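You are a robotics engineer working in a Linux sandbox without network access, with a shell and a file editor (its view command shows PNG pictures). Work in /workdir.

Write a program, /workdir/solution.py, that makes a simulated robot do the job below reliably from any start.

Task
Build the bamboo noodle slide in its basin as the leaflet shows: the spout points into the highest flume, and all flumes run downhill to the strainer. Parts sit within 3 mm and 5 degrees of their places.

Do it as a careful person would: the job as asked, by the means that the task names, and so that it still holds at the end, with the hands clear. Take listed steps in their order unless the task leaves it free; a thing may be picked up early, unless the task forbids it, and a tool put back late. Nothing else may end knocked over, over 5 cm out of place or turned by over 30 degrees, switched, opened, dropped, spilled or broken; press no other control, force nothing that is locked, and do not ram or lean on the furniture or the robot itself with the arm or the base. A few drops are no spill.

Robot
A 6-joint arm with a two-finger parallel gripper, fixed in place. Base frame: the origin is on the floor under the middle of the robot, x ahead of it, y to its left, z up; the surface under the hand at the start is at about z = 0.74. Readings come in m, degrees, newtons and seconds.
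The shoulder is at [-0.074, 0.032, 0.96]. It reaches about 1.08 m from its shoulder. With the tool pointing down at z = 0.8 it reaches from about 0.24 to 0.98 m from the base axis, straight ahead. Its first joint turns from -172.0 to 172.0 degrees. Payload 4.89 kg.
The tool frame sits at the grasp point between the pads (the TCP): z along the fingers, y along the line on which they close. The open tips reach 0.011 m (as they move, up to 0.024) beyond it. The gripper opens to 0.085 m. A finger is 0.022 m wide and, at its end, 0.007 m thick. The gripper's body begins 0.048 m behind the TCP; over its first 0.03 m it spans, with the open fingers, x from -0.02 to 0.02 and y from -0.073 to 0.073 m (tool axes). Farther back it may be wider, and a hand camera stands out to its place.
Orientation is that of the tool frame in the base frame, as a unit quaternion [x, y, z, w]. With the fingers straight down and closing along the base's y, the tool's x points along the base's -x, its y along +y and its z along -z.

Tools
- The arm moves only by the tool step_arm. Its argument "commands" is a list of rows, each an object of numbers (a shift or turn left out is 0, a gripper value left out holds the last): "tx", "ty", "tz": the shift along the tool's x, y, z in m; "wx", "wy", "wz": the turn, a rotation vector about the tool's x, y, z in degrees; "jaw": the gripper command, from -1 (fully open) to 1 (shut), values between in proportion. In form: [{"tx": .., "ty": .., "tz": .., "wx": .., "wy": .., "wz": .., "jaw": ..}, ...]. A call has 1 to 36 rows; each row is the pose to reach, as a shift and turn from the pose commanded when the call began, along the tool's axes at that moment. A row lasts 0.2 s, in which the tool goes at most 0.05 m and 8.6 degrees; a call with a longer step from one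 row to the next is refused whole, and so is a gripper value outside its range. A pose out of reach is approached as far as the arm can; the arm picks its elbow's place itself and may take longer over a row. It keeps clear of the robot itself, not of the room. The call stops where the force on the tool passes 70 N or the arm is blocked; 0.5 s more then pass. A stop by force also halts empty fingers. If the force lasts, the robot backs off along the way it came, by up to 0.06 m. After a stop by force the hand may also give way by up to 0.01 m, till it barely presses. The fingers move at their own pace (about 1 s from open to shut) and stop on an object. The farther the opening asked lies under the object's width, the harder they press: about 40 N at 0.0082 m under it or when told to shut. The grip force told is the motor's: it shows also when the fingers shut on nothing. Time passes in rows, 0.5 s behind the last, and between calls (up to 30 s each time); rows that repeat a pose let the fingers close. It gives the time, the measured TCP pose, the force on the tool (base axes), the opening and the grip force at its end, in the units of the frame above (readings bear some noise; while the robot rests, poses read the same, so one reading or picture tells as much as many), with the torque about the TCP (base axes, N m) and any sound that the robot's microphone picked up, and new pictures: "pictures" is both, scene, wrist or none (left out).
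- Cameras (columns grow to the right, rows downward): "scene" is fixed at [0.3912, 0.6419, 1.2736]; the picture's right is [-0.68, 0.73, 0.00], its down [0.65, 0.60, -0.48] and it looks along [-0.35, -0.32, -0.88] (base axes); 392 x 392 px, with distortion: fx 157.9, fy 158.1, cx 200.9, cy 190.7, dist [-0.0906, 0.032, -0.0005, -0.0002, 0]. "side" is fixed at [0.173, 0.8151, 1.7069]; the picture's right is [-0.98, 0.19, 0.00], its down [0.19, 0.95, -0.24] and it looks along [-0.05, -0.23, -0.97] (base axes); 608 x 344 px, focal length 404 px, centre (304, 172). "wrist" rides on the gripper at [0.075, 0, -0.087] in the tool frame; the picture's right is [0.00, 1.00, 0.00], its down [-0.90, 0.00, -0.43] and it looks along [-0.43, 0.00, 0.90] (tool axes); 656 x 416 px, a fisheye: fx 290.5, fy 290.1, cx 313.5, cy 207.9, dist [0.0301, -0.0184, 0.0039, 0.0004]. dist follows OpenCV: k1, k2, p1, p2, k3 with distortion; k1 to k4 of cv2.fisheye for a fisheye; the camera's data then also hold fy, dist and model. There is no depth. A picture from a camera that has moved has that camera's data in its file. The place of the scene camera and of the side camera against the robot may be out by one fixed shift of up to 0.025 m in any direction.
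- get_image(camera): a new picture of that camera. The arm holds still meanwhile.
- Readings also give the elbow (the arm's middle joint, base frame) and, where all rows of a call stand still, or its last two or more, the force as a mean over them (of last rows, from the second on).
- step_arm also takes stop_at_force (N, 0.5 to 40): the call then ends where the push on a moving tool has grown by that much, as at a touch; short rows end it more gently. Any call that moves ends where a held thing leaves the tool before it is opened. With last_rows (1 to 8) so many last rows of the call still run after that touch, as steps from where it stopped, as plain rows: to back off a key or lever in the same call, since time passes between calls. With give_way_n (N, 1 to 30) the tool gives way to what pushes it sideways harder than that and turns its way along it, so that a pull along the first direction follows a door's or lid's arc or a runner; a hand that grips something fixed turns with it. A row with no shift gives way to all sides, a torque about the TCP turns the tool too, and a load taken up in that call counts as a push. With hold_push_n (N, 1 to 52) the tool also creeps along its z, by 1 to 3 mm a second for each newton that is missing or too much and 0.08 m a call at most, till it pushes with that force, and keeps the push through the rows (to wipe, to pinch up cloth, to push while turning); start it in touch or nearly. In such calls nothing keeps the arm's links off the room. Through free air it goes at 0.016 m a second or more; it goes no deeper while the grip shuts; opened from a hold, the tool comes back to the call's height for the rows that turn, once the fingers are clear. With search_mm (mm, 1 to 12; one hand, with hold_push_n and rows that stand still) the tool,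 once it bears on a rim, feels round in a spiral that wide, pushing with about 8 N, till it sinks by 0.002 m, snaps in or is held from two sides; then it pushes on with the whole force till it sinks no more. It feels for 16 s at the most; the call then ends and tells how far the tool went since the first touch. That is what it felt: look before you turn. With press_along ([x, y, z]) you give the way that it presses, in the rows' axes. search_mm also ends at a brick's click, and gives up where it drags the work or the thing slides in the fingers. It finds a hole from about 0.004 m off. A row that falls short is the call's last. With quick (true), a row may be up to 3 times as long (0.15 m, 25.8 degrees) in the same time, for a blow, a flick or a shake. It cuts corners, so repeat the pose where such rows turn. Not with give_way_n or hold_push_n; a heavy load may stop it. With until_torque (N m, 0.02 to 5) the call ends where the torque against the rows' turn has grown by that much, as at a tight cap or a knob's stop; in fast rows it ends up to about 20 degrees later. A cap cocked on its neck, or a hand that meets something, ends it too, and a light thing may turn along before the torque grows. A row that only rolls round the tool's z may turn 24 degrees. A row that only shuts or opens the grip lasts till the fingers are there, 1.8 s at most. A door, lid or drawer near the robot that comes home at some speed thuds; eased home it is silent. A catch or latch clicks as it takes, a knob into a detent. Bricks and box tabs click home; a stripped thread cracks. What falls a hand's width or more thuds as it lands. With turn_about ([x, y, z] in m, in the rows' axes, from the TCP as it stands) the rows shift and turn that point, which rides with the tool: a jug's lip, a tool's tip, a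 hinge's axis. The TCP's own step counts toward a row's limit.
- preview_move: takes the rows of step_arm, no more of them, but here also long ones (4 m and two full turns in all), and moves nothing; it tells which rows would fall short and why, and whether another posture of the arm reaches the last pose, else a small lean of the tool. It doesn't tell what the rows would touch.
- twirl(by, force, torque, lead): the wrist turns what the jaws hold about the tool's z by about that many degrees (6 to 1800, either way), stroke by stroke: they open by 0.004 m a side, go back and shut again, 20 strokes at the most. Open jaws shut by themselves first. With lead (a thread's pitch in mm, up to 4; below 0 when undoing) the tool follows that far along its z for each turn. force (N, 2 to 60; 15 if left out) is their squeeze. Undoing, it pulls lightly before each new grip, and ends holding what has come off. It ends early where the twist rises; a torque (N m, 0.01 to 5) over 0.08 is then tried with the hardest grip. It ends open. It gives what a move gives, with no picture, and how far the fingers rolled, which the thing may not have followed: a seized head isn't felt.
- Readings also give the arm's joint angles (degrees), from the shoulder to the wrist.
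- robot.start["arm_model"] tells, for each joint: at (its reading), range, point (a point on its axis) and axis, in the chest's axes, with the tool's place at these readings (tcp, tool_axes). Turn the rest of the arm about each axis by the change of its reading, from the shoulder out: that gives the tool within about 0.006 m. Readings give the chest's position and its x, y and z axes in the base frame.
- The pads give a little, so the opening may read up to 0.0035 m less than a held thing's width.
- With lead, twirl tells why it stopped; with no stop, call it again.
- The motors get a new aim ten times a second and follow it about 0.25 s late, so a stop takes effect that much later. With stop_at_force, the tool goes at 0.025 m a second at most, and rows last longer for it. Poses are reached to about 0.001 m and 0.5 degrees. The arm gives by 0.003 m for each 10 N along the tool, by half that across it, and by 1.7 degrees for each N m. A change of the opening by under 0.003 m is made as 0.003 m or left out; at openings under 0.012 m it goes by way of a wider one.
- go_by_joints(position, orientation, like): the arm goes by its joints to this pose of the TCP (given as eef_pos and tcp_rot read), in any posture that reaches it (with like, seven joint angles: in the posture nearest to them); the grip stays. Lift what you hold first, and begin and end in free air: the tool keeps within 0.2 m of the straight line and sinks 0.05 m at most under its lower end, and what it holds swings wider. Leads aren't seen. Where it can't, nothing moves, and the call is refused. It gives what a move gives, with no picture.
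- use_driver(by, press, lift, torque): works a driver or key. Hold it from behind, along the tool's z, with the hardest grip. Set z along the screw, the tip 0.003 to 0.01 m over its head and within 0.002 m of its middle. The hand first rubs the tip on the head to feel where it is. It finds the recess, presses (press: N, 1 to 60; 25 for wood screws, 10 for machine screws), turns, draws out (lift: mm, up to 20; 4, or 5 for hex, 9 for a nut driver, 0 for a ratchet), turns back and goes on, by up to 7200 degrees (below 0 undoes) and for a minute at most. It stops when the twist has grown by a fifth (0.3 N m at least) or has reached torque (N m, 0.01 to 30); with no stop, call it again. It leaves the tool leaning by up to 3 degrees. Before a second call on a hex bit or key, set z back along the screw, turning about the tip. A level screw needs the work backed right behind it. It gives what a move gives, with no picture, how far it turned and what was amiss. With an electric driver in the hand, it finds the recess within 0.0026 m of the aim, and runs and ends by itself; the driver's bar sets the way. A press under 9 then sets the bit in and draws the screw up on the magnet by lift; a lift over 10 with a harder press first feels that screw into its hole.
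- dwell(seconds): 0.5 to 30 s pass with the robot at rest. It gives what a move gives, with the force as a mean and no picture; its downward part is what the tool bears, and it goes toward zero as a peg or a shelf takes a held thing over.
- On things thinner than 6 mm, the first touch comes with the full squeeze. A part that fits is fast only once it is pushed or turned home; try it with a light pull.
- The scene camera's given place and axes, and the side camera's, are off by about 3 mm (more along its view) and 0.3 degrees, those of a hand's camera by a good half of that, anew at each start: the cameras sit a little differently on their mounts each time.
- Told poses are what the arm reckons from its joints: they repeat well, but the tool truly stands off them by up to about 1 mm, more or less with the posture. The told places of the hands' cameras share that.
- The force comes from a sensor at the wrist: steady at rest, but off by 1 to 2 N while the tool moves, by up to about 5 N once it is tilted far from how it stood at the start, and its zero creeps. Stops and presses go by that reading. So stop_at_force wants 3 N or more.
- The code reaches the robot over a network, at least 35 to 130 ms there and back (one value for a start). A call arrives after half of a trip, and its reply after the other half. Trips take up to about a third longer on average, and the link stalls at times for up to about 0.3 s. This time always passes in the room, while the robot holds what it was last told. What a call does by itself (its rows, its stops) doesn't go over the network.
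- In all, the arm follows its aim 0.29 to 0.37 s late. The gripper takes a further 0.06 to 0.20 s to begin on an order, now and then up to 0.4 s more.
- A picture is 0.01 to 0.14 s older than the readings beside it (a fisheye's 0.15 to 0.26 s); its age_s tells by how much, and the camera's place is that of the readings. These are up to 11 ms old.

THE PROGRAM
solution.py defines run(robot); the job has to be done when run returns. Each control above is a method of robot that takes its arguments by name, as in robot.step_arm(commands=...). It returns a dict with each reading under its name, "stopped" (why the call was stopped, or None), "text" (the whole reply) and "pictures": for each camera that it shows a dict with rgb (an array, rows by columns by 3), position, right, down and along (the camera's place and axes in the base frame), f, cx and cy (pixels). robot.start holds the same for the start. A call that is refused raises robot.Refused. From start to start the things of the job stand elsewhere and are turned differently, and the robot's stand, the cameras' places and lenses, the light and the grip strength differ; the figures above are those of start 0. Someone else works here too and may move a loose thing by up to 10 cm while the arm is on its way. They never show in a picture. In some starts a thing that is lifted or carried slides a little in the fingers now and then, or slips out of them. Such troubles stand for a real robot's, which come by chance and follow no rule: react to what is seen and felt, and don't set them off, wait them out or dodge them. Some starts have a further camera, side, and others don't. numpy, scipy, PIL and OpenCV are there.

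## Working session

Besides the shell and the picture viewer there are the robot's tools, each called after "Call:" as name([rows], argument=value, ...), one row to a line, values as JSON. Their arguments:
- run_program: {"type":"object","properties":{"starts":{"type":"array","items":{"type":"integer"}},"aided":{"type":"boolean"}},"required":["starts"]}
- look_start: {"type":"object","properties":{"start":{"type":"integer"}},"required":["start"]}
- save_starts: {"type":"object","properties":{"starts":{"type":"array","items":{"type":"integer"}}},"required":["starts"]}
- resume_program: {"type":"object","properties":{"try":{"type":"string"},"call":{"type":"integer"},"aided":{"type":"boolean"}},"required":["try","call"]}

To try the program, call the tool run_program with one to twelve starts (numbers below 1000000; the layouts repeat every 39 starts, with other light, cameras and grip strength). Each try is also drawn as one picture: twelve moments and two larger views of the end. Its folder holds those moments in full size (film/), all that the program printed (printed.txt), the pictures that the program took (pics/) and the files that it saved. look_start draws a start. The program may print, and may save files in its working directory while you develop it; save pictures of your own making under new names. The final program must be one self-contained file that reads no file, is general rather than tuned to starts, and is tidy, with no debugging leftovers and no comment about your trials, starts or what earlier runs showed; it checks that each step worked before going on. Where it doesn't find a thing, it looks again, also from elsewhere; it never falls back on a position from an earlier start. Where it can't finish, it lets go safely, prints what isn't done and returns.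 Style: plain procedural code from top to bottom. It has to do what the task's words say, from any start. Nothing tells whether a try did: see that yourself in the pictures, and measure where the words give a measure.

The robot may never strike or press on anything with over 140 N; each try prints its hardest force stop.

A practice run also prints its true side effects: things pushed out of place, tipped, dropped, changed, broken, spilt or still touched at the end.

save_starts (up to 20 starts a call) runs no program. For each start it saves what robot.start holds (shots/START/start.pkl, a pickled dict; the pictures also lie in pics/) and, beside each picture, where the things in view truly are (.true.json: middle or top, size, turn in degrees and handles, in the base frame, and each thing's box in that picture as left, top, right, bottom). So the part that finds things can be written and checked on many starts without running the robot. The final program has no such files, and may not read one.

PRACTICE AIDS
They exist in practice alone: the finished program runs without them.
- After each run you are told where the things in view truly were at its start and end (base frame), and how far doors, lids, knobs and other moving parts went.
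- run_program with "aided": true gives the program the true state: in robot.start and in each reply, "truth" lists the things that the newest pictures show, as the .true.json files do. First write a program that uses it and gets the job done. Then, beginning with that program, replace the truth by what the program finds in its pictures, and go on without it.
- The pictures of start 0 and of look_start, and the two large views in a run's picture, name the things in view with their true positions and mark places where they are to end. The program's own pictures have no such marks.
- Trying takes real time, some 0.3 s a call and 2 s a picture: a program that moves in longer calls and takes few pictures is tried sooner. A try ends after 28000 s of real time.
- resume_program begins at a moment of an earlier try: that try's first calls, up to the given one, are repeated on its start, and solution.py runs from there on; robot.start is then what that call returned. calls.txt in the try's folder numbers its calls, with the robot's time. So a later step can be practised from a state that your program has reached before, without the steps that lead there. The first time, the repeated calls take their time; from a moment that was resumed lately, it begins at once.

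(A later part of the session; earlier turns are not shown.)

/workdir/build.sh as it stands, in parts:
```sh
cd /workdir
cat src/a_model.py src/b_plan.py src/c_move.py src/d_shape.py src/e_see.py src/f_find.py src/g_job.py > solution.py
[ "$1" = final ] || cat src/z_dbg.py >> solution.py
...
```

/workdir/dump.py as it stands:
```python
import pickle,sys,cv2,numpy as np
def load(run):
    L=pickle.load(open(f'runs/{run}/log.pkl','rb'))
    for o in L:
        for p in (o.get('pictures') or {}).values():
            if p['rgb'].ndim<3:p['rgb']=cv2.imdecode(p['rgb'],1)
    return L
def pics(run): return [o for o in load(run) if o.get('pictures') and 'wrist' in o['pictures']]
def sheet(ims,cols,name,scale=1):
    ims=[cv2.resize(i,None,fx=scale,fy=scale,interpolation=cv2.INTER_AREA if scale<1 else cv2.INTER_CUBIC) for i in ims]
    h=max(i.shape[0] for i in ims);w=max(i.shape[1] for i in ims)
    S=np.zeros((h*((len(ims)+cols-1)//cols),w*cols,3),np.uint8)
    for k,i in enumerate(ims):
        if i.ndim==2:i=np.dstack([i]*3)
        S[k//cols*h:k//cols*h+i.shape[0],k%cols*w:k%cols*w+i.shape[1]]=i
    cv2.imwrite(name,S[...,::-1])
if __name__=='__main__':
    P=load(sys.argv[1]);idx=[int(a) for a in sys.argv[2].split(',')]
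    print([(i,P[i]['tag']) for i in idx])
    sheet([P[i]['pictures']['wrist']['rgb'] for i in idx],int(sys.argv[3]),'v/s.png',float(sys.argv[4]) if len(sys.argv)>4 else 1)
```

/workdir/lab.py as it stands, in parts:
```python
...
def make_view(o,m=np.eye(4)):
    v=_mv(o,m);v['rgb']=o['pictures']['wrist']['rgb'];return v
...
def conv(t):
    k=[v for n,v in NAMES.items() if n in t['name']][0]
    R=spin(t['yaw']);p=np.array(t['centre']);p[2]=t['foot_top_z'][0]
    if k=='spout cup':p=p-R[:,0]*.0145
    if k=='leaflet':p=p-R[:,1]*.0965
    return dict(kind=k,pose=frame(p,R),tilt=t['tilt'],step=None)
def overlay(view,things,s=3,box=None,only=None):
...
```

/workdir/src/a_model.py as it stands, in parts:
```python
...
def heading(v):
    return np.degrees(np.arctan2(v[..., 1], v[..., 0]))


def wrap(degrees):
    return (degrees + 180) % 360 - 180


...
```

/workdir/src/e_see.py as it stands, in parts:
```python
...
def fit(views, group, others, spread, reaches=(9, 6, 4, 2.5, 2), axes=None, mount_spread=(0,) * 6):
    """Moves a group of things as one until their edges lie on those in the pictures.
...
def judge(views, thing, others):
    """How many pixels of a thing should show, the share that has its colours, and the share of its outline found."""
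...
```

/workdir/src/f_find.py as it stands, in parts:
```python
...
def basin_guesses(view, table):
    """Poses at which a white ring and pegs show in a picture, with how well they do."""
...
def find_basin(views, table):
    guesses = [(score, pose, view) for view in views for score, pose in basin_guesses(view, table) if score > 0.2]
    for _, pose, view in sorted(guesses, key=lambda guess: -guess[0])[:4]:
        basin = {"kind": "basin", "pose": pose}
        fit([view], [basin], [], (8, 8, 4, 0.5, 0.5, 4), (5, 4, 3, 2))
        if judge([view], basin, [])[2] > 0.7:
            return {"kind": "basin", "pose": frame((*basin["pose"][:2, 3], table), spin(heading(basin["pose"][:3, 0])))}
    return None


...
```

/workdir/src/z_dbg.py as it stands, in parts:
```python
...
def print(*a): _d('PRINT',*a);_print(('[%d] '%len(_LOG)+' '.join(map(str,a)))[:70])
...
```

Call:
run_program(starts=[2,6,8,12,16,17,18,19,21,22,23,24], aided=true)

```text
start 2: the program ran to its end; ended at 661 s after 287 calls; force stops 0; side effects: none; picture: runs/014_start2/film.png
truly, at the start (base frame, m): somen slide basin middle [0.495, 0.325, 0.75], turned -135.0 degrees; short bamboo post middle [0.262, 0.313, 0.759], turned -44.0 degrees; short bamboo post middle [0.307, 0.199, 0.759], turned -49.0 degrees; bamboo flume middle [0.385, 0.468, 0.765], turned -134.0 degrees; medium bamboo post middle [0.451, 0.137, 0.78], turned 33.0 degrees; medium bamboo post middle [0.438, 0.052, 0.78], turned 3.0 degrees; bamboo flume middle [0.633, 0.448, 0.765], turned -55.0 degrees; tall bamboo post middle [0.351, 0.221, 0.801], turned -151.0 degrees; tall bamboo post middle [0.283, 0.263, 0.801], turned -117.0 degrees; bamboo flume middle [0.7, 0.516, 0.765], turned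 -38.0 degrees; bamboo riser middle [0.39, 0.146, 0.829], turned -162.0 degrees; spout cup middle [0.537, 0.544, 0.763], turned -92.0 degrees; noodle strainer middle [0.582, 0.658, 0.757], turned -110.0 degrees
truly, at the end (base frame, m): somen slide basin middle [0.495, 0.325, 0.75], turned -135.0 degrees; short bamboo post middle [0.391, 0.318, 0.767], turned -60.0 degrees; short bamboo post middle [0.448, 0.375, 0.767], turned -65.0 degrees; bamboo flume middle [0.442, 0.254, 0.843], turned 135.0 degrees; medium bamboo post middle [0.414, 0.282, 0.788], turned 47.0 degrees; medium bamboo post middle [0.47, 0.225, 0.788], turned 32.0 degrees; bamboo flume middle [0.419, 0.347, 0.801], turned 45.0 degrees; tall bamboo post middle [0.563, 0.305, 0.809], turned -153.0 degrees; tall bamboo post middle [0.505, 0.249, 0.809], turned -118.0 degrees; bamboo flume middle [0.534, 0.276, 0.885], turned -136.0 degrees; bamboo riser middle [0.605, 0.348, 0.837], turned -137.0 degrees; spout cup middle [0.595, 0.337, 0.939], turned -136.0 degrees; noodle strainer middle [0.493, 0.411, 0.765], turned -121.0 degrees; slide leaflet middle [0.714, 0.173, 0.873], turned -134.0 degrees
[68] aside tall post
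[147] Setback: the medium post slipped out of the fingers.

start 6: the program ran to its end; ended at 918 s after 414 calls; force stops 0; side effects: none; picture: runs/014_start6/film.png
truly, at the start (base frame, m): somen slide basin middle [0.246, 0.546, 0.75], turned -90.0 degrees; short bamboo post middle [0.326, 0.376, 0.759], turned 56.0 degrees; short bamboo post middle [0.118, 0.303, 0.759], turned 100.0 degrees; bamboo flume middle [0.069, 0.56, 0.765], turned -88.0 degrees; medium bamboo post middle [0.421, 0.292, 0.78], turned -71.0 degrees; medium bamboo post middle [0.187, 0.35, 0.78], turned 93.0 degrees; bamboo flume middle [0.222, 0.736, 0.765], turned -7.0 degrees; tall bamboo post middle [0.137, 0.373, 0.801], turned -83.0 degrees; tall bamboo post middle [0.306, 0.324, 0.801], turned -92.0 degrees; bamboo flume middle [0.277, 0.812, 0.765], turned 3.0 degrees; bamboo riser middle [0.274, 0.381, 0.829], turned -103.0 degrees; spout cup middle [0.03, 0.713, 0.763], turned 83.0 degrees; noodle strainer middle [0.148, 0.821, 0.757], turned -179.0 degrees
truly, at the end (base frame, m): somen slide basin middle [0.246, 0.546, 0.75], turned -90.0 degrees; short bamboo post middle [0.177, 0.548, 0.767], turned 80.0 degrees; short bamboo post middle [0.176, 0.468, 0.767], turned 98.0 degrees; bamboo flume middle [0.176, 0.509, 0.801], turned 89.0 degrees; medium bamboo post middle [0.298, 0.457, 0.788], turned -39.0 degrees; medium bamboo post middle [0.218, 0.458, 0.788], turned 106.0 degrees; bamboo flume middle [0.258, 0.458, 0.843], turned 179.0 degrees; tall bamboo post middle [0.199, 0.32, 0.753], turned -141.0 degrees; tall bamboo post middle [0.307, 0.499, 0.809], turned -77.0 degrees; bamboo flume middle [0.277, 0.812, 0.765], turned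 3.0 degrees; bamboo riser middle [0.274, 0.381, 0.829], turned -103.0 degrees; spout cup middle [0.03, 0.713, 0.763], turned 83.0 degrees; noodle strainer middle [0.184, 0.606, 0.765], turned -180.0 degrees; slide leaflet middle [0.482, 0.536, 0.873], turned -91.0 degrees
[227] Setback: the tall post could not be set in its place.
[255] Setback: the tall post slipped out of the fingers.
[307] Setback: no tall post can be brought to its place.
[343] Setback: no tall post can be brought to its place.
[378] Setback: no tall post can be brought to its place.
[413] Setback: no tall post can be brought to its place.
[415] Not done: step 9 (tall post), step 10 (flume), step 11 (riser),

start 8: the program ran to its end; ended at 534 s after 248 calls; force stops 0; side effects: none; picture: runs/014_start8/film.png
truly, at the start (base frame, m): somen slide basin middle [0.337, 0.579, 0.75], turned -90.0 degrees; short bamboo post middle [0.125, 0.413, 0.759], turned -141.0 degrees; short bamboo post middle [0.121, 0.353, 0.759], turned -172.0 degrees; bamboo flume middle [0.162, 0.62, 0.765], turned 110.0 degrees; medium bamboo post middle [0.372, 0.337, 0.78], turned 21.0 degrees; medium bamboo post middle [0.259, 0.381, 0.78], turned 23.0 degrees; bamboo flume middle [0.304, 0.763, 0.765], turned -176.0 degrees; tall bamboo post middle [0.312, 0.392, 0.801], turned -92.0 degrees; tall bamboo post middle [0.421, 0.353, 0.801], turned -98.0 degrees; bamboo flume middle [0.291, 0.854, 0.765], turned 4.0 degrees; bamboo riser middle [0.394, 0.414, 0.829], turned -91.0 degrees; spout cup middle [0.169, 0.771, 0.763], turned 134.0 degrees; noodle strainer middle [0.152, 0.866, 0.757], turned 148.0 degrees
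truly, at the end (base frame, m): somen slide basin middle [0.337, 0.579, 0.75], turned -90.0 degrees; short bamboo post middle [0.268, 0.502, 0.767], turned -157.0 degrees; short bamboo post middle [0.269, 0.582, 0.767], turned -172.0 degrees; bamboo flume middle [0.35, 0.492, 0.843], turned 180.0 degrees; medium bamboo post middle [0.39, 0.491, 0.788], turned 48.0 degrees; medium bamboo post middle [0.31, 0.491, 0.788], turned 9.0 degrees; bamboo flume middle [0.268, 0.542, 0.801], turned 90.0 degrees; tall bamboo post middle [0.398, 0.532, 0.809], turned -74.0 degrees; tall bamboo post middle [0.399, 0.612, 0.809], turned -81.0 degrees; bamboo flume middle [0.399, 0.573, 0.885], turned -90.0 degrees; bamboo riser middle [0.399, 0.674, 0.837], turned -61.0 degrees; spout cup middle [0.399, 0.66, 0.939], turned -91.0 degrees; noodle strainer middle [0.275, 0.639, 0.765], turned 132.0 degrees; slide leaflet middle [0.563, 0.617, 0.873], turned -90.0 degrees

start 12: the program ran to its end; ended at 747 s after 313 calls; force stops 0; side effects: none; picture: runs/014_start12/film.png
truly, at the start (base frame, m): somen slide basin middle [0.297, 0.566, 0.75], turned -92.0 degrees; short bamboo post middle [0.194, 0.375, 0.759], turned -106.0 degrees; short bamboo post middle [0.249, 0.348, 0.759], turned 104.0 degrees; bamboo flume middle [0.114, 0.464, 0.765], turned -97.0 degrees; medium bamboo post middle [0.357, 0.342, 0.78], turned 134.0 degrees; medium bamboo post middle [0.077, 0.329, 0.78], turned -35.0 degrees; bamboo flume middle [0.278, 0.755, 0.765], turned -5.0 degrees; tall bamboo post middle [0.259, 0.399, 0.801], turned -80.0 degrees; tall bamboo post middle [0.301, 0.346, 0.801], turned -67.0 degrees; bamboo flume middle [0.351, 0.823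, 0.765], turned -2.0 degrees; bamboo riser middle [0.338, 0.293, 0.829], turned -89.0 degrees; spout cup middle [0.112, 0.753, 0.763], turned -104.0 degrees; noodle strainer middle [0.183, 0.836, 0.757], turned 88.0 degrees; slide leaflet middle [0.531, 0.562, 0.873], turned -89.0 degrees
truly, at the end (base frame, m): somen slide basin middle [0.297, 0.566, 0.75], turned -92.0 degrees; short bamboo post middle [0.226, 0.492, 0.767], turned -94.0 degrees; short bamboo post middle [0.229, 0.571, 0.767], turned 147.0 degrees; bamboo flume middle [0.227, 0.532, 0.801], turned 87.0 degrees; medium bamboo post middle [0.347, 0.476, 0.788], turned 147.0 degrees; medium bamboo post middle [0.267, 0.48, 0.788], turned -68.0 degrees; bamboo flume middle [0.307, 0.478, 0.843], turned 178.0 degrees; tall bamboo post middle [0.357, 0.517, 0.809], turned -70.0 degrees; tall bamboo post middle [0.36, 0.597, 0.809], turned -54.0 degrees; bamboo flume middle [0.358, 0.557, 0.885], turned -93.0 degrees; bamboo riser middle [0.363, 0.658, 0.837], turned -63.0 degrees; spout cup middle [0.363, 0.643, 0.939], turned -92.0 degrees; noodle strainer middle [0.237, 0.628, 0.765], turned 39.0 degrees; slide leaflet middle [0.531, 0.562, 0.873], turned -89.0 degrees
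[37] Setback: the basin was not found.

start 16: the program ran to its end; ended at 606 s after 270 calls; force stops 0; side effects: none; picture: runs/014_start16/film.png
truly, at the start (base frame, m): somen slide basin middle [0.188, 0.657, 0.75], turned -100.0 degrees; short bamboo post middle [0.147, 0.469, 0.759], turned 175.0 degrees; short bamboo post middle [0.028, 0.534, 0.759], turned 6.0 degrees; bamboo flume middle [0.012, 0.665, 0.765], turned -89.0 degrees; medium bamboo post middle [0.286, 0.465, 0.78], turned 58.0 degrees; medium bamboo post middle [0.018, 0.415, 0.78], turned -88.0 degrees; bamboo flume middle [0.201, 0.848, 0.765], turned 3.0 degrees; tall bamboo post middle [0.205, 0.461, 0.801], turned -108.0 degrees; tall bamboo post middle [0.157, 0.412, 0.801], turned -82.0 degrees; bamboo flume middle [0.203, 0.92, 0.765], turned 2.0 degrees; bamboo riser middle [0.218, 0.383, 0.829], turned -104.0 degrees; spout cup middle [-0.02, 0.81, 0.763], turned 16.0 degrees; noodle strainer middle [0.008, 0.912, 0.757], turned -176.0 degrees
truly, at the end (base frame, m): somen slide basin middle [0.188, 0.657, 0.75], turned -100.0 degrees; short bamboo post middle [0.121, 0.671, 0.767], turned 119.0 degrees; short bamboo post middle [0.107, 0.592, 0.767], turned -4.0 degrees; bamboo flume middle [0.114, 0.632, 0.801], turned 80.0 degrees; medium bamboo post middle [0.147, 0.575, 0.788], turned 62.0 degrees; medium bamboo post middle [0.226, 0.561, 0.788], turned -100.0 degrees; bamboo flume middle [0.186, 0.569, 0.843], turned 170.0 degrees; tall bamboo post middle [0.241, 0.601, 0.809], turned -104.0 degrees; tall bamboo post middle [0.255, 0.68, 0.809], turned -81.0 degrees; bamboo flume middle [0.247, 0.64, 0.885], turned -100.0 degrees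; bamboo riser middle [0.266, 0.739, 0.837], turned -84.0 degrees; spout cup middle [0.263, 0.725, 0.939], turned -100.0 degrees; noodle strainer middle [0.137, 0.726, 0.765], turned 175.0 degrees; slide leaflet middle [0.436, 0.629, 0.873], turned -90.0 degrees
[141] Setback: the fingers did not get round the flume.

start 17: the program ran to its end; ended at 574 s after 255 calls; force stops 0; side effects: none; picture: runs/014_start17/film.png
truly, at the start (base frame, m): somen slide basin middle [0.247, 0.597, 0.75], turned -94.0 degrees; short bamboo post middle [0.066, 0.44, 0.759], turned 35.0 degrees; short bamboo post middle [0.241, 0.399, 0.759], turned 17.0 degrees; bamboo flume middle [0.076, 0.558, 0.765], turned -87.0 degrees; medium bamboo post middle [0.455, 0.34, 0.78], turned -101.0 degrees; medium bamboo post middle [0.078, 0.704, 0.78], turned -1.0 degrees; bamboo flume middle [0.206, 0.791, 0.765], turned -8.0 degrees; tall bamboo post middle [0.171, 0.41, 0.801], turned -101.0 degrees; tall bamboo post middle [0.264, 0.344, 0.801], turned -76.0 degrees; bamboo flume middle [0.231, 0.87, 0.765], turned -2.0 degrees; bamboo riser middle [0.347, 0.401, 0.829], turned -105.0 degrees; spout cup middle [0.012, 0.725, 0.763], turned -93.0 degrees; noodle strainer middle [0.034, 0.837, 0.757], turned -176.0 degrees
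truly, at the end (base frame, m): somen slide basin middle [0.247, 0.597, 0.75], turned -94.0 degrees; short bamboo post middle [0.173, 0.524, 0.767], turned 15.0 degrees; short bamboo post middle [0.179, 0.604, 0.767], turned 43.0 degrees; bamboo flume middle [0.254, 0.508, 0.843], turned 176.0 degrees; medium bamboo post middle [0.294, 0.506, 0.788], turned -76.0 degrees; medium bamboo post middle [0.215, 0.511, 0.788], turned -17.0 degrees; bamboo flume middle [0.176, 0.564, 0.801], turned 87.0 degrees; tall bamboo post middle [0.305, 0.547, 0.809], turned -88.0 degrees; tall bamboo post middle [0.31, 0.626, 0.809], turned -63.0 degrees; bamboo flume middle [0.308, 0.587, 0.885], turned -94.0 degrees; bamboo riser middle [0.314, 0.688, 0.837], turned -80.0 degrees; spout cup middle [0.314, 0.673, 0.939], turned -94.0 degrees; noodle strainer middle [0.189, 0.661, 0.765], turned 166.0 degrees; slide leaflet middle [0.482, 0.61, 0.873], turned -89.0 degrees

start 18: the program ran to its end; ended at 546 s after 249 calls; force stops 0; side effects: none; picture: runs/014_start18/film.png
truly, at the start (base frame, m): somen slide basin middle [0.298, 0.538, 0.75], turned -84.0 degrees; short bamboo post middle [0.143, 0.459, 0.759], turned -106.0 degrees; short bamboo post middle [0.126, 0.304, 0.759], turned -15.0 degrees; bamboo flume middle [0.085, 0.526, 0.765], turned -90.0 degrees; medium bamboo post middle [0.25, 0.363, 0.78], turned 62.0 degrees; medium bamboo post middle [0.168, 0.36, 0.78], turned 14.0 degrees; bamboo flume middle [0.235, 0.74, 0.765], turned -14.0 degrees; tall bamboo post middle [0.306, 0.366, 0.801], turned -102.0 degrees; tall bamboo post middle [0.257, 0.289, 0.801], turned -116.0 degrees; bamboo flume middle [0.336, 0.822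, 0.765], turned 2.0 degrees; bamboo riser middle [0.321, 0.319, 0.829], turned -71.0 degrees; spout cup middle [0.102, 0.656, 0.763], turned 46.0 degrees; noodle strainer middle [0.122, 0.832, 0.757], turned -65.0 degrees
truly, at the end (base frame, m): somen slide basin middle [0.298, 0.539, 0.75], turned -85.0 degrees; short bamboo post middle [0.237, 0.455, 0.767], turned -115.0 degrees; short bamboo post middle [0.23, 0.534, 0.767], turned -10.0 degrees; bamboo flume middle [0.319, 0.452, 0.843], turned -175.0 degrees; medium bamboo post middle [0.359, 0.456, 0.788], turned 66.0 degrees; medium bamboo post middle [0.28, 0.448, 0.788], turned 5.0 degrees; bamboo flume middle [0.233, 0.495, 0.801], turned 95.0 degrees; tall bamboo post middle [0.363, 0.498, 0.809], turned -84.0 degrees; tall bamboo post middle [0.356, 0.578, 0.809], turned -98.0 degrees; bamboo flume middle [0.359, 0.538, 0.885], turned -85.0 degrees; bamboo riser middle [0.351, 0.639, 0.837], turned -31.0 degrees; spout cup middle [0.353, 0.624, 0.939], turned -85.0 degrees; noodle strainer middle [0.23, 0.592, 0.765], turned -104.0 degrees; slide leaflet middle [0.529, 0.555, 0.873], turned -90.0 degrees

start 19: the program ran to its end; ended at 567 s after 268 calls; force stops 0; side effects: none; picture: runs/014_start19/film.png
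truly, at the start (base frame, m): somen slide basin middle [0.193, 0.56, 0.75], turned -91.0 degrees; short bamboo post middle [0.048, 0.337, 0.759], turned -92.0 degrees; short bamboo post middle [0.111, 0.293, 0.759], turned 86.0 degrees; bamboo flume middle [0.004, 0.506, 0.765], turned -89.0 degrees; medium bamboo post middle [-0.02, 0.615, 0.78], turned 131.0 degrees; medium bamboo post middle [0.279, 0.349, 0.78], turned 156.0 degrees; bamboo flume middle [0.2, 0.734, 0.765], turned 0.0 degrees; tall bamboo post middle [0.125, 0.389, 0.801], turned -68.0 degrees; tall bamboo post middle [0.172, 0.355, 0.801], turned -85.0 degrees; bamboo flume middle [0.201, 0.818, 0.765], turned 6.0 degrees; bamboo riser middle [0.268, 0.291, 0.829], turned -98.0 degrees; spout cup middle [0.028, 0.696, 0.763], turned 9.0 degrees; noodle strainer middle [0.022, 0.779, 0.757], turned -173.0 degrees; slide leaflet middle [0.424, 0.568, 0.873], turned -92.0 degrees
truly, at the end (base frame, m): somen slide basin middle [0.193, 0.56, 0.75], turned -91.0 degrees; short bamboo post middle [0.123, 0.484, 0.767], turned -94.0 degrees; short bamboo post middle [0.125, 0.564, 0.767], turned 116.0 degrees; bamboo flume middle [0.204, 0.473, 0.843], turned 179.0 degrees; medium bamboo post middle [0.165, 0.473, 0.788], turned 56.0 degrees; medium bamboo post middle [0.244, 0.471, 0.788], turned 170.0 degrees; bamboo flume middle [0.123, 0.525, 0.801], turned 89.0 degrees; tall bamboo post middle [0.254, 0.513, 0.809], turned -83.0 degrees; tall bamboo post middle [0.255, 0.593, 0.809], turned -69.0 degrees; bamboo flume middle [0.254, 0.553, 0.885], turned -91.0 degrees; bamboo riser middle [0.257, 0.654, 0.837], turned -59.0 degrees; spout cup middle [0.256, 0.64, 0.939], turned -92.0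 degrees; noodle strainer middle [0.131, 0.621, 0.765], turned 170.0 degrees; slide leaflet middle [0.424, 0.568, 0.873], turned -92.0 degrees

start 21: the program ran to its end; ended at 620 s after 276 calls; force stops 0; side effects: none; picture: runs/014_start21/film.png
truly, at the start (base frame, m): somen slide basin middle [0.238, 0.532, 0.75], turned -86.0 degrees; short bamboo post middle [0.11, 0.346, 0.759], turned 90.0 degrees; short bamboo post middle [0.087, 0.4, 0.759], turned -155.0 degrees; bamboo flume middle [0.067, 0.548, 0.765], turned -98.0 degrees; medium bamboo post middle [0.049, 0.312, 0.78], turned -170.0 degrees; medium bamboo post middle [0.018, 0.367, 0.78], turned 65.0 degrees; bamboo flume middle [0.183, 0.726, 0.765], turned 17.0 degrees; tall bamboo post middle [0.263, 0.331, 0.801], turned -92.0 degrees; tall bamboo post middle [0.173, 0.333, 0.801], turned -105.0 degrees; bamboo flume middle [0.256, 0.823, 0.765], turned -6.0 degrees; bamboo riser middle [0.342, 0.289, 0.829], turned -92.0 degrees; spout cup middle [0.04, 0.691, 0.763], turned -89.0 degrees; noodle strainer middle [0.107, 0.847, 0.757], turned -153.0 degrees
truly, at the end (base frame, m): somen slide basin middle [0.238, 0.533, 0.75], turned -86.0 degrees; short bamboo post middle [0.17, 0.53, 0.767], turned 138.0 degrees; short bamboo post middle [0.176, 0.451, 0.767], turned 178.0 degrees; bamboo flume middle [0.172, 0.49, 0.801], turned 94.0 degrees; medium bamboo post middle [0.297, 0.448, 0.788], turned 163.0 degrees; medium bamboo post middle [0.217, 0.443, 0.788], turned -5.0 degrees; bamboo flume middle [0.257, 0.446, 0.843], turned -176.0 degrees; tall bamboo post middle [0.297, 0.571, 0.809], turned -73.0 degrees; tall bamboo post middle [0.303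, 0.491, 0.809], turned -85.0 degrees; bamboo flume middle [0.3, 0.531, 0.885], turned -86.0 degrees; bamboo riser middle [0.294, 0.632, 0.837], turned -47.0 degrees; spout cup middle [0.294, 0.617, 0.939], turned -86.0 degrees; noodle strainer middle [0.172, 0.588, 0.765], turned 170.0 degrees; slide leaflet middle [0.482, 0.569, 0.873], turned -91.0 degrees
[29] Setback: the strainer is not where it was.

start 22: the program ran to its end; ended at 601 s after 279 calls; force stops 0; side effects: none; picture: runs/014_start22/film.png
truly, at the start (base frame, m): somen slide basin middle [0.238, 0.533, 0.75], turned -81.0 degrees; short bamboo post middle [0.077, 0.264, 0.759], turned -99.0 degrees; short bamboo post middle [0.033, 0.421, 0.759], turned -130.0 degrees; bamboo flume middle [0.058, 0.541, 0.765], turned -101.0 degrees; medium bamboo post middle [0.436, 0.298, 0.78], turned 116.0 degrees; medium bamboo post middle [0.093, 0.341, 0.78], turned 9.0 degrees; bamboo flume middle [0.272, 0.728, 0.765], turned -8.0 degrees; tall bamboo post middle [0.24, 0.358, 0.801], turned -109.0 degrees; tall bamboo post middle [0.161, 0.311, 0.801], turned -111.0 degrees; bamboo flume middle [0.255, 0.804, 0.765], turned -3.0 degrees; bamboo riser middle [0.331, 0.338, 0.829], turned -61.0 degrees; spout cup middle [0.056, 0.731, 0.763], turned -54.0 degrees; noodle strainer middle [0.109, 0.828, 0.757], turned -63.0 degrees
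truly, at the end (base frame, m): somen slide basin middle [0.238, 0.533, 0.75], turned -81.0 degrees; short bamboo post middle [0.17, 0.525, 0.767], turned -61.0 degrees; short bamboo post middle [0.183, 0.445, 0.767], turned -151.0 degrees; bamboo flume middle [0.265, 0.449, 0.843], turned -171.0 degrees; medium bamboo post middle [0.305, 0.455, 0.788], turned 139.0 degrees; medium bamboo post middle [0.226, 0.443, 0.788], turned 3.0 degrees; bamboo flume middle [0.176, 0.486, 0.801], turned 99.0 degrees; tall bamboo post middle [0.306, 0.498, 0.809], turned -127.0 degrees; tall bamboo post middle [0.294, 0.577, 0.809], turned -101.0 degrees; bamboo flume middle [0.3, 0.537, 0.885], turned -81.0 degrees; bamboo riser middle [0.285, 0.637, 0.837], turned -30.0 degrees; spout cup middle [0.287, 0.622, 0.939], turned -81.0 degrees; noodle strainer middle [0.167, 0.582, 0.765], turned -83.0 degrees; slide leaflet middle [0.482, 0.557, 0.873], turned -89.0 degrees
[151] Setback: the tall post slipped out of the fingers.
[206] Setback: the flume is not where it was.

start 23: the program ran to its end; ended at 454 s after 143 calls; force stops 0; side effects: none; picture: runs/014_start23/film.png
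truly, at the start (base frame, m): somen slide basin middle [0.226, 0.611, 0.75], turned -90.0 degrees; short bamboo post middle [0.134, 0.36, 0.759], turned 23.0 degrees; short bamboo post middle [0.071, 0.481, 0.759], turned 41.0 degrees; bamboo flume middle [0.057, 0.642, 0.765], turned -98.0 degrees; medium bamboo post middle [0.401, 0.38, 0.78], turned -173.0 degrees; medium bamboo post middle [0.252, 0.361, 0.78], turned -101.0 degrees; bamboo flume middle [0.242, 0.801, 0.765], turned -3.0 degrees; tall bamboo post middle [0.336, 0.446, 0.801], turned -61.0 degrees; tall bamboo post middle [0.182, 0.415, 0.801], turned -59.0 degrees; bamboo flume middle [0.233, 0.869, 0.765], turned -2.0 degrees; bamboo riser middle [0.28, 0.443, 0.829], turned -116.0 degrees; spout cup middle [0.036, 0.78, 0.763], turned 172.0 degrees; noodle strainer middle [0.077, 0.854, 0.757], turned 89.0 degrees
truly, at the end (base frame, m): somen slide basin middle [0.226, 0.611, 0.75], turned -90.0 degrees; short bamboo post middle [0.134, 0.36, 0.759], turned 23.0 degrees; short bamboo post middle [0.071, 0.481, 0.759], turned 41.0 degrees; bamboo flume middle [0.057, 0.642, 0.765], turned -98.0 degrees; medium bamboo post middle [0.401, 0.38, 0.78], turned -173.0 degrees; medium bamboo post middle [0.252, 0.361, 0.78], turned -101.0 degrees; bamboo flume middle [0.242, 0.801, 0.765], turned -3.0 degrees; tall bamboo post middle [0.336, 0.446, 0.801], turned -61.0 degrees; tall bamboo post middle [0.182, 0.415, 0.801], turned -59.0 degrees; bamboo flume middle [0.233, 0.869, 0.765], turned -2.0 degrees; bamboo riser middle [0.28, 0.443, 0.829], turned -116.0 degrees; spout cup middle [0.036, 0.78, 0.763], turned 172.0 degrees; noodle strainer middle [0.077, 0.854, 0.757], turned 89.0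 degrees
[37] Setback: the basin was not found.
[73] Setback: the basin was not found.
[108] Setback: the basin was not found.
[144] Setback: the basin was not found.
[144] Not done: step 1 (strainer), step 2 (short post), step 3 (short

start 24: the program ran to its end; ended at 614 s after 310 calls; force stops 0; side effects: none; picture: runs/014_start24/film.png
truly, at the start (base frame, m): somen slide basin middle [0.285, 0.55, 0.75], turned -90.0 degrees; short bamboo post middle [0.185, 0.364, 0.759], turned 7.0 degrees; short bamboo post middle [0.104, 0.418, 0.759], turned -140.0 degrees; bamboo flume middle [0.11, 0.554, 0.765], turned -98.0 degrees; medium bamboo post middle [0.213, 0.283, 0.78], turned -95.0 degrees; medium bamboo post middle [0.059, 0.348, 0.78], turned 4.0 degrees; bamboo flume middle [0.305, 0.721, 0.765], turned 4.0 degrees; tall bamboo post middle [0.288, 0.387, 0.801], turned -117.0 degrees; tall bamboo post middle [0.292, 0.324, 0.801], turned -123.0 degrees; bamboo flume middle [0.293, 0.798, 0.765], turned 10.0 degrees; bamboo riser middle [0.361, 0.372, 0.829], turned -111.0 degrees; spout cup middle [0.09, 0.714, 0.763], turned 80.0 degrees; noodle strainer middle [0.097, 0.81, 0.757], turned -94.0 degrees
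truly, at the end (base frame, m): somen slide basin middle [0.285, 0.55, 0.75], turned -91.0 degrees; short bamboo post middle [0.216, 0.473, 0.767], turned -9.0 degrees; short bamboo post middle [0.217, 0.553, 0.767], turned -139.0 degrees; bamboo flume middle [0.297, 0.462, 0.843], turned 179.0 degrees; medium bamboo post middle [0.338, 0.461, 0.788], turned -81.0 degrees; medium bamboo post middle [0.258, 0.462, 0.788], turned -11.0 degrees; bamboo flume middle [0.216, 0.512, 0.801], turned 90.0 degrees; tall bamboo post middle [0.346, 0.503, 0.809], turned -132.0 degrees; tall bamboo post middle [0.348, 0.583, 0.809], turned -109.0 degrees; bamboo flume middle [0.347, 0.543, 0.885], turned -91.0 degrees; bamboo riser middle [0.348, 0.645, 0.837], turned -95.0 degrees; spout cup middle [0.348, 0.63, 0.939], turned -91.0 degrees; noodle strainer middle [0.223, 0.61, 0.765], turned -111.0 degrees; slide leaflet middle [0.509, 0.549, 0.873], turned -89.0 degrees
[193] Setback: the tall post could not be set in its place.
```

```bash
cd /workdir; python ev.py 014; grep -h -B3 "left the tool" runs/014_*/dbg.txt | cut -c1-170; python dump.py 014_start23 3,6,9,12 2 1
```

```text
start2 cpu 76 5:[146]SLIP z0.119
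start6 cpu 103 2:slid2mm/2d 3:perch 11.2 3:perch 6.1 3:slid5mm/7d 5:perch 13.9 7:slid4mm/2d 7:perch 12.3 7:slid10mm/5d 7:perch 13.8 7:perch 13.4 7:perch 13.0 7:perch 13.4 7:slid4mm/2d 7:perch 13.3 7:slid8mm/3d 7:[254]SLIP z0.257 7:miss tall 7:miss tall 7:miss tall 7:miss tall 7:miss tall 7:miss tall 7:miss tall 7:miss tall 7:miss tall 7:miss tall 7:miss tall 7:miss tall
start8 cpu 64 
start12 cpu 65 4:perch 12.3
start16 cpu 71 3:[80]moved flume 61
start17 cpu 63 
start18 cpu 73 
start19 cpu 72 None:miss medium 9:[193]moved flume 59 9:[195]moved flume 10 10:perch 13.0 11:slid0mm/6d
start21 cpu 104 0:[28]NO strai 8965 0.00 0.00 0:[39]NO strai 5741 0.00 0.00 1:perch 10.5 1:perch 10.5 7:slid9mm/4d 7:perch 13.4 7:slid8mm/4d
start22 cpu 77 7:[150]SLIP z0.254 7:perch 13.0 9:[205]NO flume 16493 0.30 0.03 9:[216]moved flume 71
start23 cpu 12 
start24 cpu 71 7:perch 13.2 7:perch 13.3 7:perch 12.6 7:perch 13.2 7:perch 13.1 7:perch 12.9
      refit medium post True 6920 0.91 0.88 d [-0.0, -0.2, 0.0, -0.0, 0.0, 0.0] err [-0.9, -1.3, 0.0]  tilt 0/0.0
144 358.9 set_opening<take<transfer [0.4368, 0.0504, 0.8012] F [-0.1, -0.5, 0.6] w 0.0256  
145 360.3 glide<rise<take [0.4365, 0.0505, 0.8191] F [-0.3, -0.7, 0.2] w 0.0256  
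146 362.5 travel<carry<transfer [0.4497, 0.1203, 0.8591] F [-0.7, -0.9, 0.8] w 0.0 ['stopped in row 6: the held thing left the tool; the commanded pose is '] stopped in r
--
      refit tall post True 6827 0.95 0.94 d [0.0, -0.1, 0.0, 0.0, 0.0, 0.0] err [0.4, -1.2, 0.0]  tilt 0/0.0
148 337.4 set_opening<take<transfer [0.2406, 0.357, 0.8519] F [0.9, 0.0, 0.6] w 0.026  
149 338.7 glide<rise<take [0.2406, 0.3573, 0.8699] F [-0.1, -0.3, -0.5] w 0.026  
150 340.5 travel<carry<transfer [0.2405, 0.357, 0.9938] F [-0.1, -0.3, -0.1] w 0.0 ['stopped in row 6: the held thing left the tool; the commanded pose is '] stopped in r
--
      refit tall post True 6850 0.92 0.89 d [0.1, -0.1, -0.0, 0.0, -0.0, 0.0] err [-1.6, -0.2, 0.4]  tilt 0/0.3
252 562.2 set_opening<take<transfer [0.1385, 0.3731, 0.8525] F [0.3, 0.2, 0.5] w 0.0256  
253 563.7 glide<rise<take [0.1387, 0.3731, 0.87] F [0.1, 0.4, -0.3] w 0.0256  
254 565.5 travel<carry<transfer [0.1536, 0.3858, 0.9965] F [-0.3, 0.2, -0.3] w 0.0 ['stopped in row 6: the held thing left the tool; the commanded pose is '] stopped in r
[(3, 'look<look_from<locate_basin'), (6, 'travel<look_from<locate_basin'), (9, 'travel<look_from<locate_basin'), (12, 'look<look_from<locate_basin')]Traceback (most recent call last):
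  File "/workdir/dump.py", line 20, in <module>
    sheet([P[i]['pictures']['wrist']['rgb'] for i in idx],int(sys.argv[3]),'v/s.png',float(sys.argv[4]) if len(sys.argv)>4 else 1)
           ~~~~^^^^^^^^^^^^
KeyError: 'pictures'
```

```bash
cd /workdir; python - <<'E'
from lab import *
ims=[]
for r in('014_start23','014_start12'):
    P=pics(r)[1:]
    for n,o in enumerate(P[:13]):
        v=make_view(o);G=sorted(basin_guesses(v,.74),key=lambda g:-g[0])
        tr=[conv(t) for t in o['truth'] if 'basin' in t['name']]
        if not G or not tr:print(r,n,'none',len(tr));continue
        s,pose=G[0];b={'kind':'basin','pose':pose};fit([v],[b],[],(8,8,4,.5,.5,4),(5,4,3,2))
        print(r,n,round(s,2),np.round((pose-tr[0]['pose'])[:3,3]*1000),np.round((b['pose']-tr[0]['pose'])[:3,3]*1000),round(wrap(heading(b['pose'][:3,0])-heading(tr[0]['pose'][:3,0])),1),np.round(judge([v],b,[])[2],2),[round(float(g[0]),2) for g in G[1:3]])
        if n in(0,2):ims.append(overlay(v,[b],1))
sheet(ims,2,'v/s.png')
E
```

```text
014_start23 0 0.65 [-2.  2.  0.] [-3. -2. -0.] -0.3 0.46 [0.25, 0.22]
014_start23 1 0.62 [1. 3. 0.] [-1.  6. -4.] 0.3 0.63 [0.22, 0.21]
014_start23 2 0.21 [365. -12.   0.] [363. -11.   1.] -101.9 0.31 [0.2, 0.19]
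014_start23 3 0.5 [-2.  4.  0.] [-3.  6. -5.] 0.0 0.49 [0.26, 0.23]
014_start23 4 0.68 [-3.  3.  0.] [-2.  5. -4.] 1.0 0.59 [0.21, 0.21]
014_start23 5 0.41 [-0.  2.  0.] [-2. -0. -0.] -1.7 0.59 [0.22, 0.19]
014_start23 6 0.18 [  32. -166.    0.] [  35. -167.   -0.] -135.0 0.22 [0.18, 0.17]
014_start23 7 0.54 [-2.  5.  0.] [-3.  8. -3.] 0.8 0.61 [0.24, 0.23]
014_start23 8 0.63 [-4.  2.  0.] [-4. -2. -0.] -1.2 0.58 [0.22, 0.21]
014_start23 9 0.27 [122.  -3.   0.] [123.  -4.  -0.] 177.9 0.28 [0.24, 0.19]
014_start23 10 0.12 [   4. -264.    0.] [   7. -258.    0.] -43.5 0.14 [0.11, 0.11]
014_start23 11 0.61 [-4.  6.  0.] [-5. 11. -4.] 0.8 0.6 [0.2, 0.2]
014_start23 12 0.54 [-3.  6.  0.] [-3.  6. -5.] -0.3 0.51 [0.26, 0.22]
014_start12 0 0.75 [-3.  3.  0.] [-3.  1. -1.] -0.4 0.63 [0.21, 0.2]
014_start12 1 0.6 [-0.  2.  0.] [-2. -0. -2.] -0.4 0.65 [0.18, 0.17]
014_start12 2 0.3 [253. -44.   0.] [252. -43.   0.] 58.3 0.26 [0.24, 0.23]
014_start12 3 0.63 [-3.  2.  0.] [-2.  1. -3.] -0.8 0.61 [0.21, 0.19]
014_start12 4 0.63 [-2.  2.  0.] [-2.  1. -2.] -0.3 0.6 [0.25, 0.24]
014_start12 5 0.48 [-0.  3.  0.] [-2.  5. -3.] 0.4 0.7 [0.26, 0.21]
014_start12 6 0.24 [383. -40.   0.] [383. -41.  -0.] -65.8 0.24 [0.24, 0.22]
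014_start12 7 0.57 [-3.  2.  0.] [-2.  1. -3.] -1.1 0.57 [0.27, 0.26]
014_start12 8 0.23 [236. -84.   0.] [233. -84.   0.] 82.7 0.28 [0.22, 0.21]
014_start12 9 0.42 [-3.  1.  0.] [-1.  0. -2.] -0.3 0.55 [0.29, 0.28]
014_start12 10 0.61 [-3.  4.  0.] [-1.  2. -2.] -0.2 0.63 [0.31, 0.27]
014_start12 11 0.48 [-2.  1.  0.] [ 0.  0. -2.] -0.2 0.66 [0.23, 0.22]
014_start12 12 0.57 [-2.  2.  0.] [-1.  1. -4.] -0.6 0.6 [0.21, 0.19]
```

View /workdir/v/s.png

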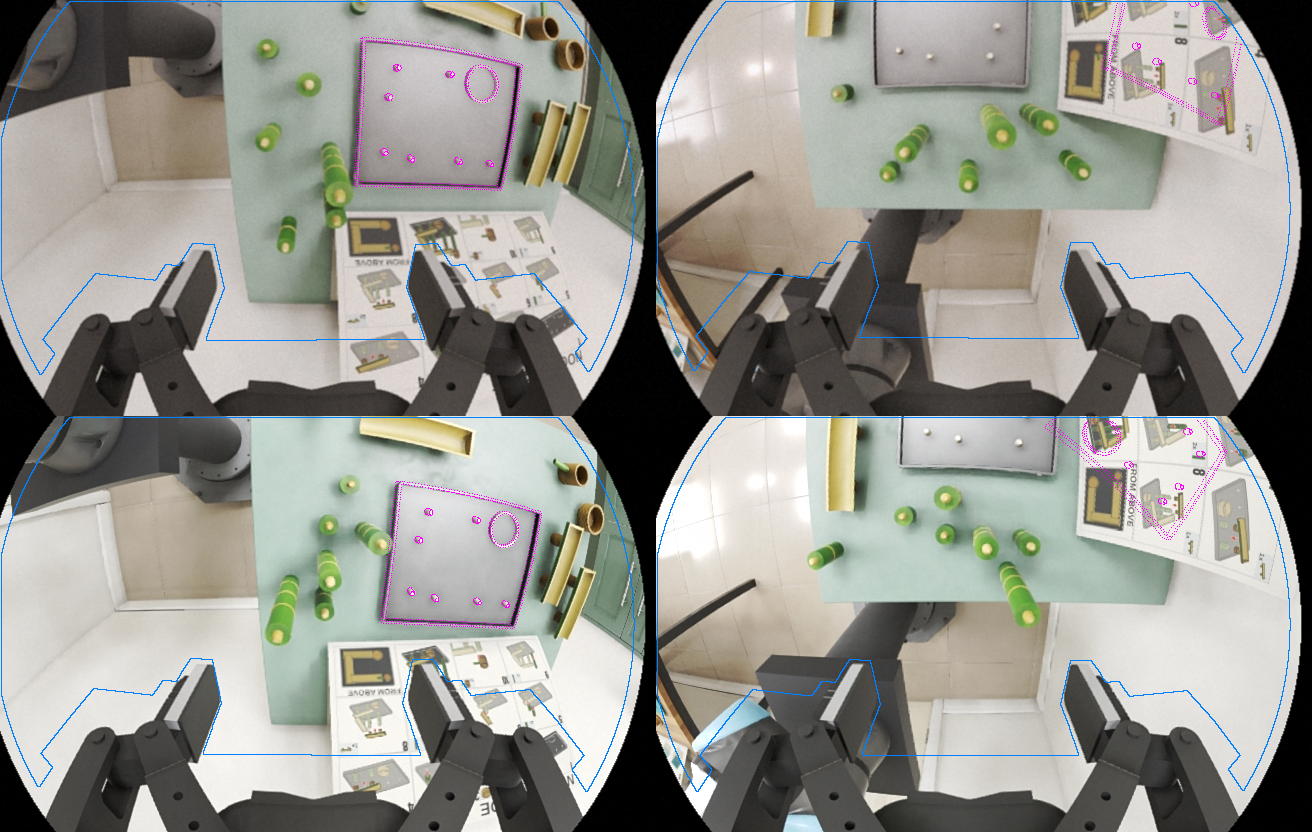

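```bash
cd /workdir; python - <<'E'
p='src/f_find.py';s=open(p).read()
s=s.replace('''    for _, pose, view in sorted(guesses, key=lambda guess: -guess[0])[:4]:''','''    for score, pose, view in sorted(guesses, key=lambda guess: -guess[0])[:4]:''')
s=s.replace('''if judge([view], basin, [])[2] > 0.7:''','''if score * judge([view], basin, [])[2] > 0.18:''')
open(p,'w').write(s)
E
awk '/^STEP 7/{f=1} /^STEP 8/{f=0} f' runs/014_start24/dbg.txt | grep -E "refit|STEP|depth|PRINT|slide|set_op" | cut -c1-140 | sed 's/^ *//' | head -48
```

```text
STEP 7 tall post merit 14.7 lean 0 0
refit tall post True 3530 0.94 0.89 d [0.1, -0.2, 0.0, -0.0, 0.0, -0.0] err [-0.3, -0.8, 0.0]  tilt 0/0.0
refit tall post True 6754 0.92 0.94 d [0.0, 0.2, 0.0, -0.0, -0.0, 0.0] err [-0.3, -0.6, 0.0]  tilt 0/0.0
152 329.9 set_opening<take<transfer [0.2922, 0.323, 0.8516] F [0.2, 0.1, 0.2] w 0.0259  
refit tall post True 4165 0.87 0.93 d [0.6, 0.0, 0.5, -0.1, 0.0, -0.0] err [0.4, -0.7, 0.3]  tilt 0/0.1
slide 14607 0.99 0.72 [0.0, -0.1, -0.1] err [-1.0, -1.2, 0.0] 0.5 tilt 0/0.0 
refit tall post True 3015 0.78 0.92 d [2.1, 1.9, -0.2, 0.9, -1.0, 0.0] err [1.4, 1.6, 0.1]  tilt 0/1.4
slide 15100 0.99 0.78 [-0.1, 0.1, -0.0] err [-1.0, -1.1, 0.0] 0.4 tilt 0/0.0 
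depth [0.1, 0.2, 13.2] nudge [0. 0. 0.]
depth [0.2, 0.2, 13.2] nudge [0. 0. 0.]
refit tall post True 3046 0.83 0.93 d [-0.7, -1.2, 0.1, -0.5, 0.3, 0.0] err [0.4, -0.8, 0.6]  tilt 2/0.5
slide 14831 0.99 0.80 [0.3, 0.1, -0.0] err [-0.9, -1.4, 0.0] 0.4 tilt 0/0.0 
depth [-0.0, 0.6, 13.3] nudge [0. 0. 0.]
depth [0.1, 0.6, 13.3] nudge [0. 0. 0.]
refit tall post True 2989 0.80 0.92 d [0.0, 1.2, -0.3, 0.5, -0.0, -0.0] err [0.4, 1.4, 0.5]  tilt 1/0.8
slide 14979 1.00 0.84 [-0.0, -0.3, 0.0] err [-1.2, -1.4, 0.0] 0.4 tilt 0/0.0 
depth [1.9, 0.2, 12.8] nudge [2. 0. 0.]
depth [2.2, 0.4, 12.6] nudge [2. 0. 0.]
refit tall post True 3123 0.82 0.92 d [-0.7, -1.3, 0.4, -0.7, 0.3, 0.0] err [0.7, -0.8, 0.1]  tilt 1/0.5
slide 14867 0.99 0.83 [-0.2, -0.1, 0.0] err [-1.2, -1.2, 0.0] 0.4 tilt 0/0.0 
depth [-2.3, -0.1, 13.2] nudge [-2.  0.  0.]
depth [-2.3, 0.0, 13.2] nudge [-2.  0.  0.]
refit tall post True 3089 0.81 0.92 d [0.1, -0.3, 0.1, -0.2, 0.2, 0.0] err [0.2, 0.2, -0.1]  tilt 1/0.3
slide 14937 0.99 0.82 [0.0, 0.0, 0.0] err [-1.2, -1.2, 0.0] 0.4 tilt 0/0.0 
depth [-0.3, 1.9, 13.1] nudge [0. 2. 0.]
depth [-0.3, 2.0, 13.1] nudge [0. 2. 0.]
refit tall post True 3027 0.80 0.94 d [-2.7, 0.8, -0.3, 0.2, 1.3, -0.0] err [-2.1, 1.2, -0.3]  tilt 1/1.3
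slide 15238 1.00 0.79 [-0.1, 0.2, -0.0] err [-1.0, -1.1, 0.0] 0.4 tilt 0/0.0 
depth [-0.1, -2.0, 12.9] nudge [ 0. -2.  0.]
depth [-0.0, -2.0, 12.9] nudge [ 0. -2.  0.]
PRINT Setback: the tall post could not be set in its place.
refit tall post True 5977 0.92 0.93 d [1.1, -3.1, 0.7, -1.1, -0.4, -0.0] err [0.1, -2.1, 1.0]  tilt 1/1.2
slide 1056 0.97 0.79 [-0.3, 0.9, -0.1] err [-0.1, -0.7, 0.0] 0.3 tilt 0/0.0 
198 394.2 set_opening<let_go<put_back [0.2913, 0.3235, 0.8511] F [0.4, 0.1, 0.3] w 0.0356  
slide 72480 0.99 0.76 [0.3, -0.6, 0.1] err [-0.7, -1.0, 0.0] 0.4 tilt 0/0.0 
refit flume True 20531 0.96 0.94 d [0.5, 0.0, 0.1, -0.0, 0.3, 0.0] err [-0.1, -1.2, 0.1] 0.5 tilt 0/0.3
refit flume True 17785 0.97 0.95 d [-0.3, 0.1, 0.3, 0.1, -0.4, 0.2] err [-0.1, -0.6, 0.3] -0.4 tilt 0/0.4
refit strainer True 6426 0.99 0.92 d [-0.6, -0.2, 0.3, -0.5, -0.4, 0.0] err [-0.3, -0.8, 0.3]  tilt 0/0.7
refit tall post True 4088 0.90 0.87 d [-0.2, 0.2, -0.0, 0.0, 0.0, -0.0] err [-0.5, -0.4, 0.4]  tilt 0/0.2
refit flume True 12298 0.92 0.88 d [-0.3, -0.2, 0.0, 0.0, 0.0, -0.0] err [-0.2, -1.0, 0.0] 0.0 tilt 0/0.0
refit riser True 4966 0.90 0.87 d [-0.1, 0.1, 0.0, 0.0, 0.0, -0.0] err [-0.5, -1.1, 0.0]  tilt 0/0.0
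refit spout cup True 3602 0.87 0.90 d [-0.0, 0.1, -0.0, -0.0, 0.0, 0.1] err [-0.9, -0.8, 0.0] 0.1 tilt 0/0.0
refit tall post True 3775 0.90 0.91 d [0.0, 0.2, -0.0, 0.0, 0.0, 0.0] err [-0.8, -0.8, 0.0]  tilt 0/0.0
STEP 7 tall post merit 13.3 lean 0 0
refit tall post True 2480 0.84 0.75 d [0.1, -0.0, 0.0, -0.0, -0.0, 0.0] err [-0.6, -0.9, 0.0]  tilt 0/0.0
refit tall post True 6456 0.87 0.82 d [0.0, -0.3, 0.0, -0.0, -0.0, -0.0] err [-0.6, -1.1, 0.0]  tilt 0/0.0
217 434.7 set_opening<take<transfer [0.2875, 0.3862, 0.8508] F [0.7, -0.1, 0.0] w 0.0259  
refit tall post True 4192 0.89 0.88 d [0.2, -0.2, -0.2, -0.2, -0.2, -0.0] err [-0.2, -1.3, -0.3]  tilt 0/0.3
```

```bash
cd /workdir; awk '/^STEP 7/{f=1} /^STEP 8/{f=0} f' runs/014_start24/dbg.txt | grep -E "look<measure" | cut -c1-70 | head -9; awk '/^STEP 7/{f=1} /^STEP 8/{f=0} f' runs/014_start6/dbg.txt | grep -E "look<measure" | cut -c1-70 | head -4
```

```text
156 337.9 look<measure<carry [0.3463, 0.5017, 0.8943] F [0.4, 0.2, 0.0
158 340.2 look<measure<seat [0.3457, 0.5017, 0.8754] F [0.4, 0.4, -0.8
164 347.7 look<measure<seat [0.3458, 0.5017, 0.8749] F [0.6, -0.2, -0.
170 354.8 look<measure<seat [0.3463, 0.5013, 0.8751] F [0.4, -0.3, -0.
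176 362.0 look<measure<seat [0.3456, 0.5014, 0.8753] F [0.9, -0.3, -0.
182 369.2 look<measure<seat [0.3463, 0.5018, 0.875] F [0.3, -0.1, -0.3
188 376.5 look<measure<seat [0.3456, 0.5015, 0.8751] F [0.6, 0.2, -0.6
195 388.4 look<measure<carry [0.2915, 0.3215, 0.8867] F [0.4, -0.1, -0
220 441.5 look<measure<carry [0.3455, 0.5023, 0.8937] F [0.6, 0.0, -0.
190 451.6 look<measure<carry [0.3044, 0.4993, 0.894] F [-0.3, -0.2, 0.
192 454.4 look<measure<seat [0.3049, 0.4996, 0.8748] F [-0.2, -0.2, 0.
198 462.6 look<measure<seat [0.3053, 0.4992, 0.8756] F [-0.1, 0.0, 0.2
204 470.7 look<measure<seat [0.3059, 0.4999, 0.8742] F [0.2, 0.3, 0.6]
```

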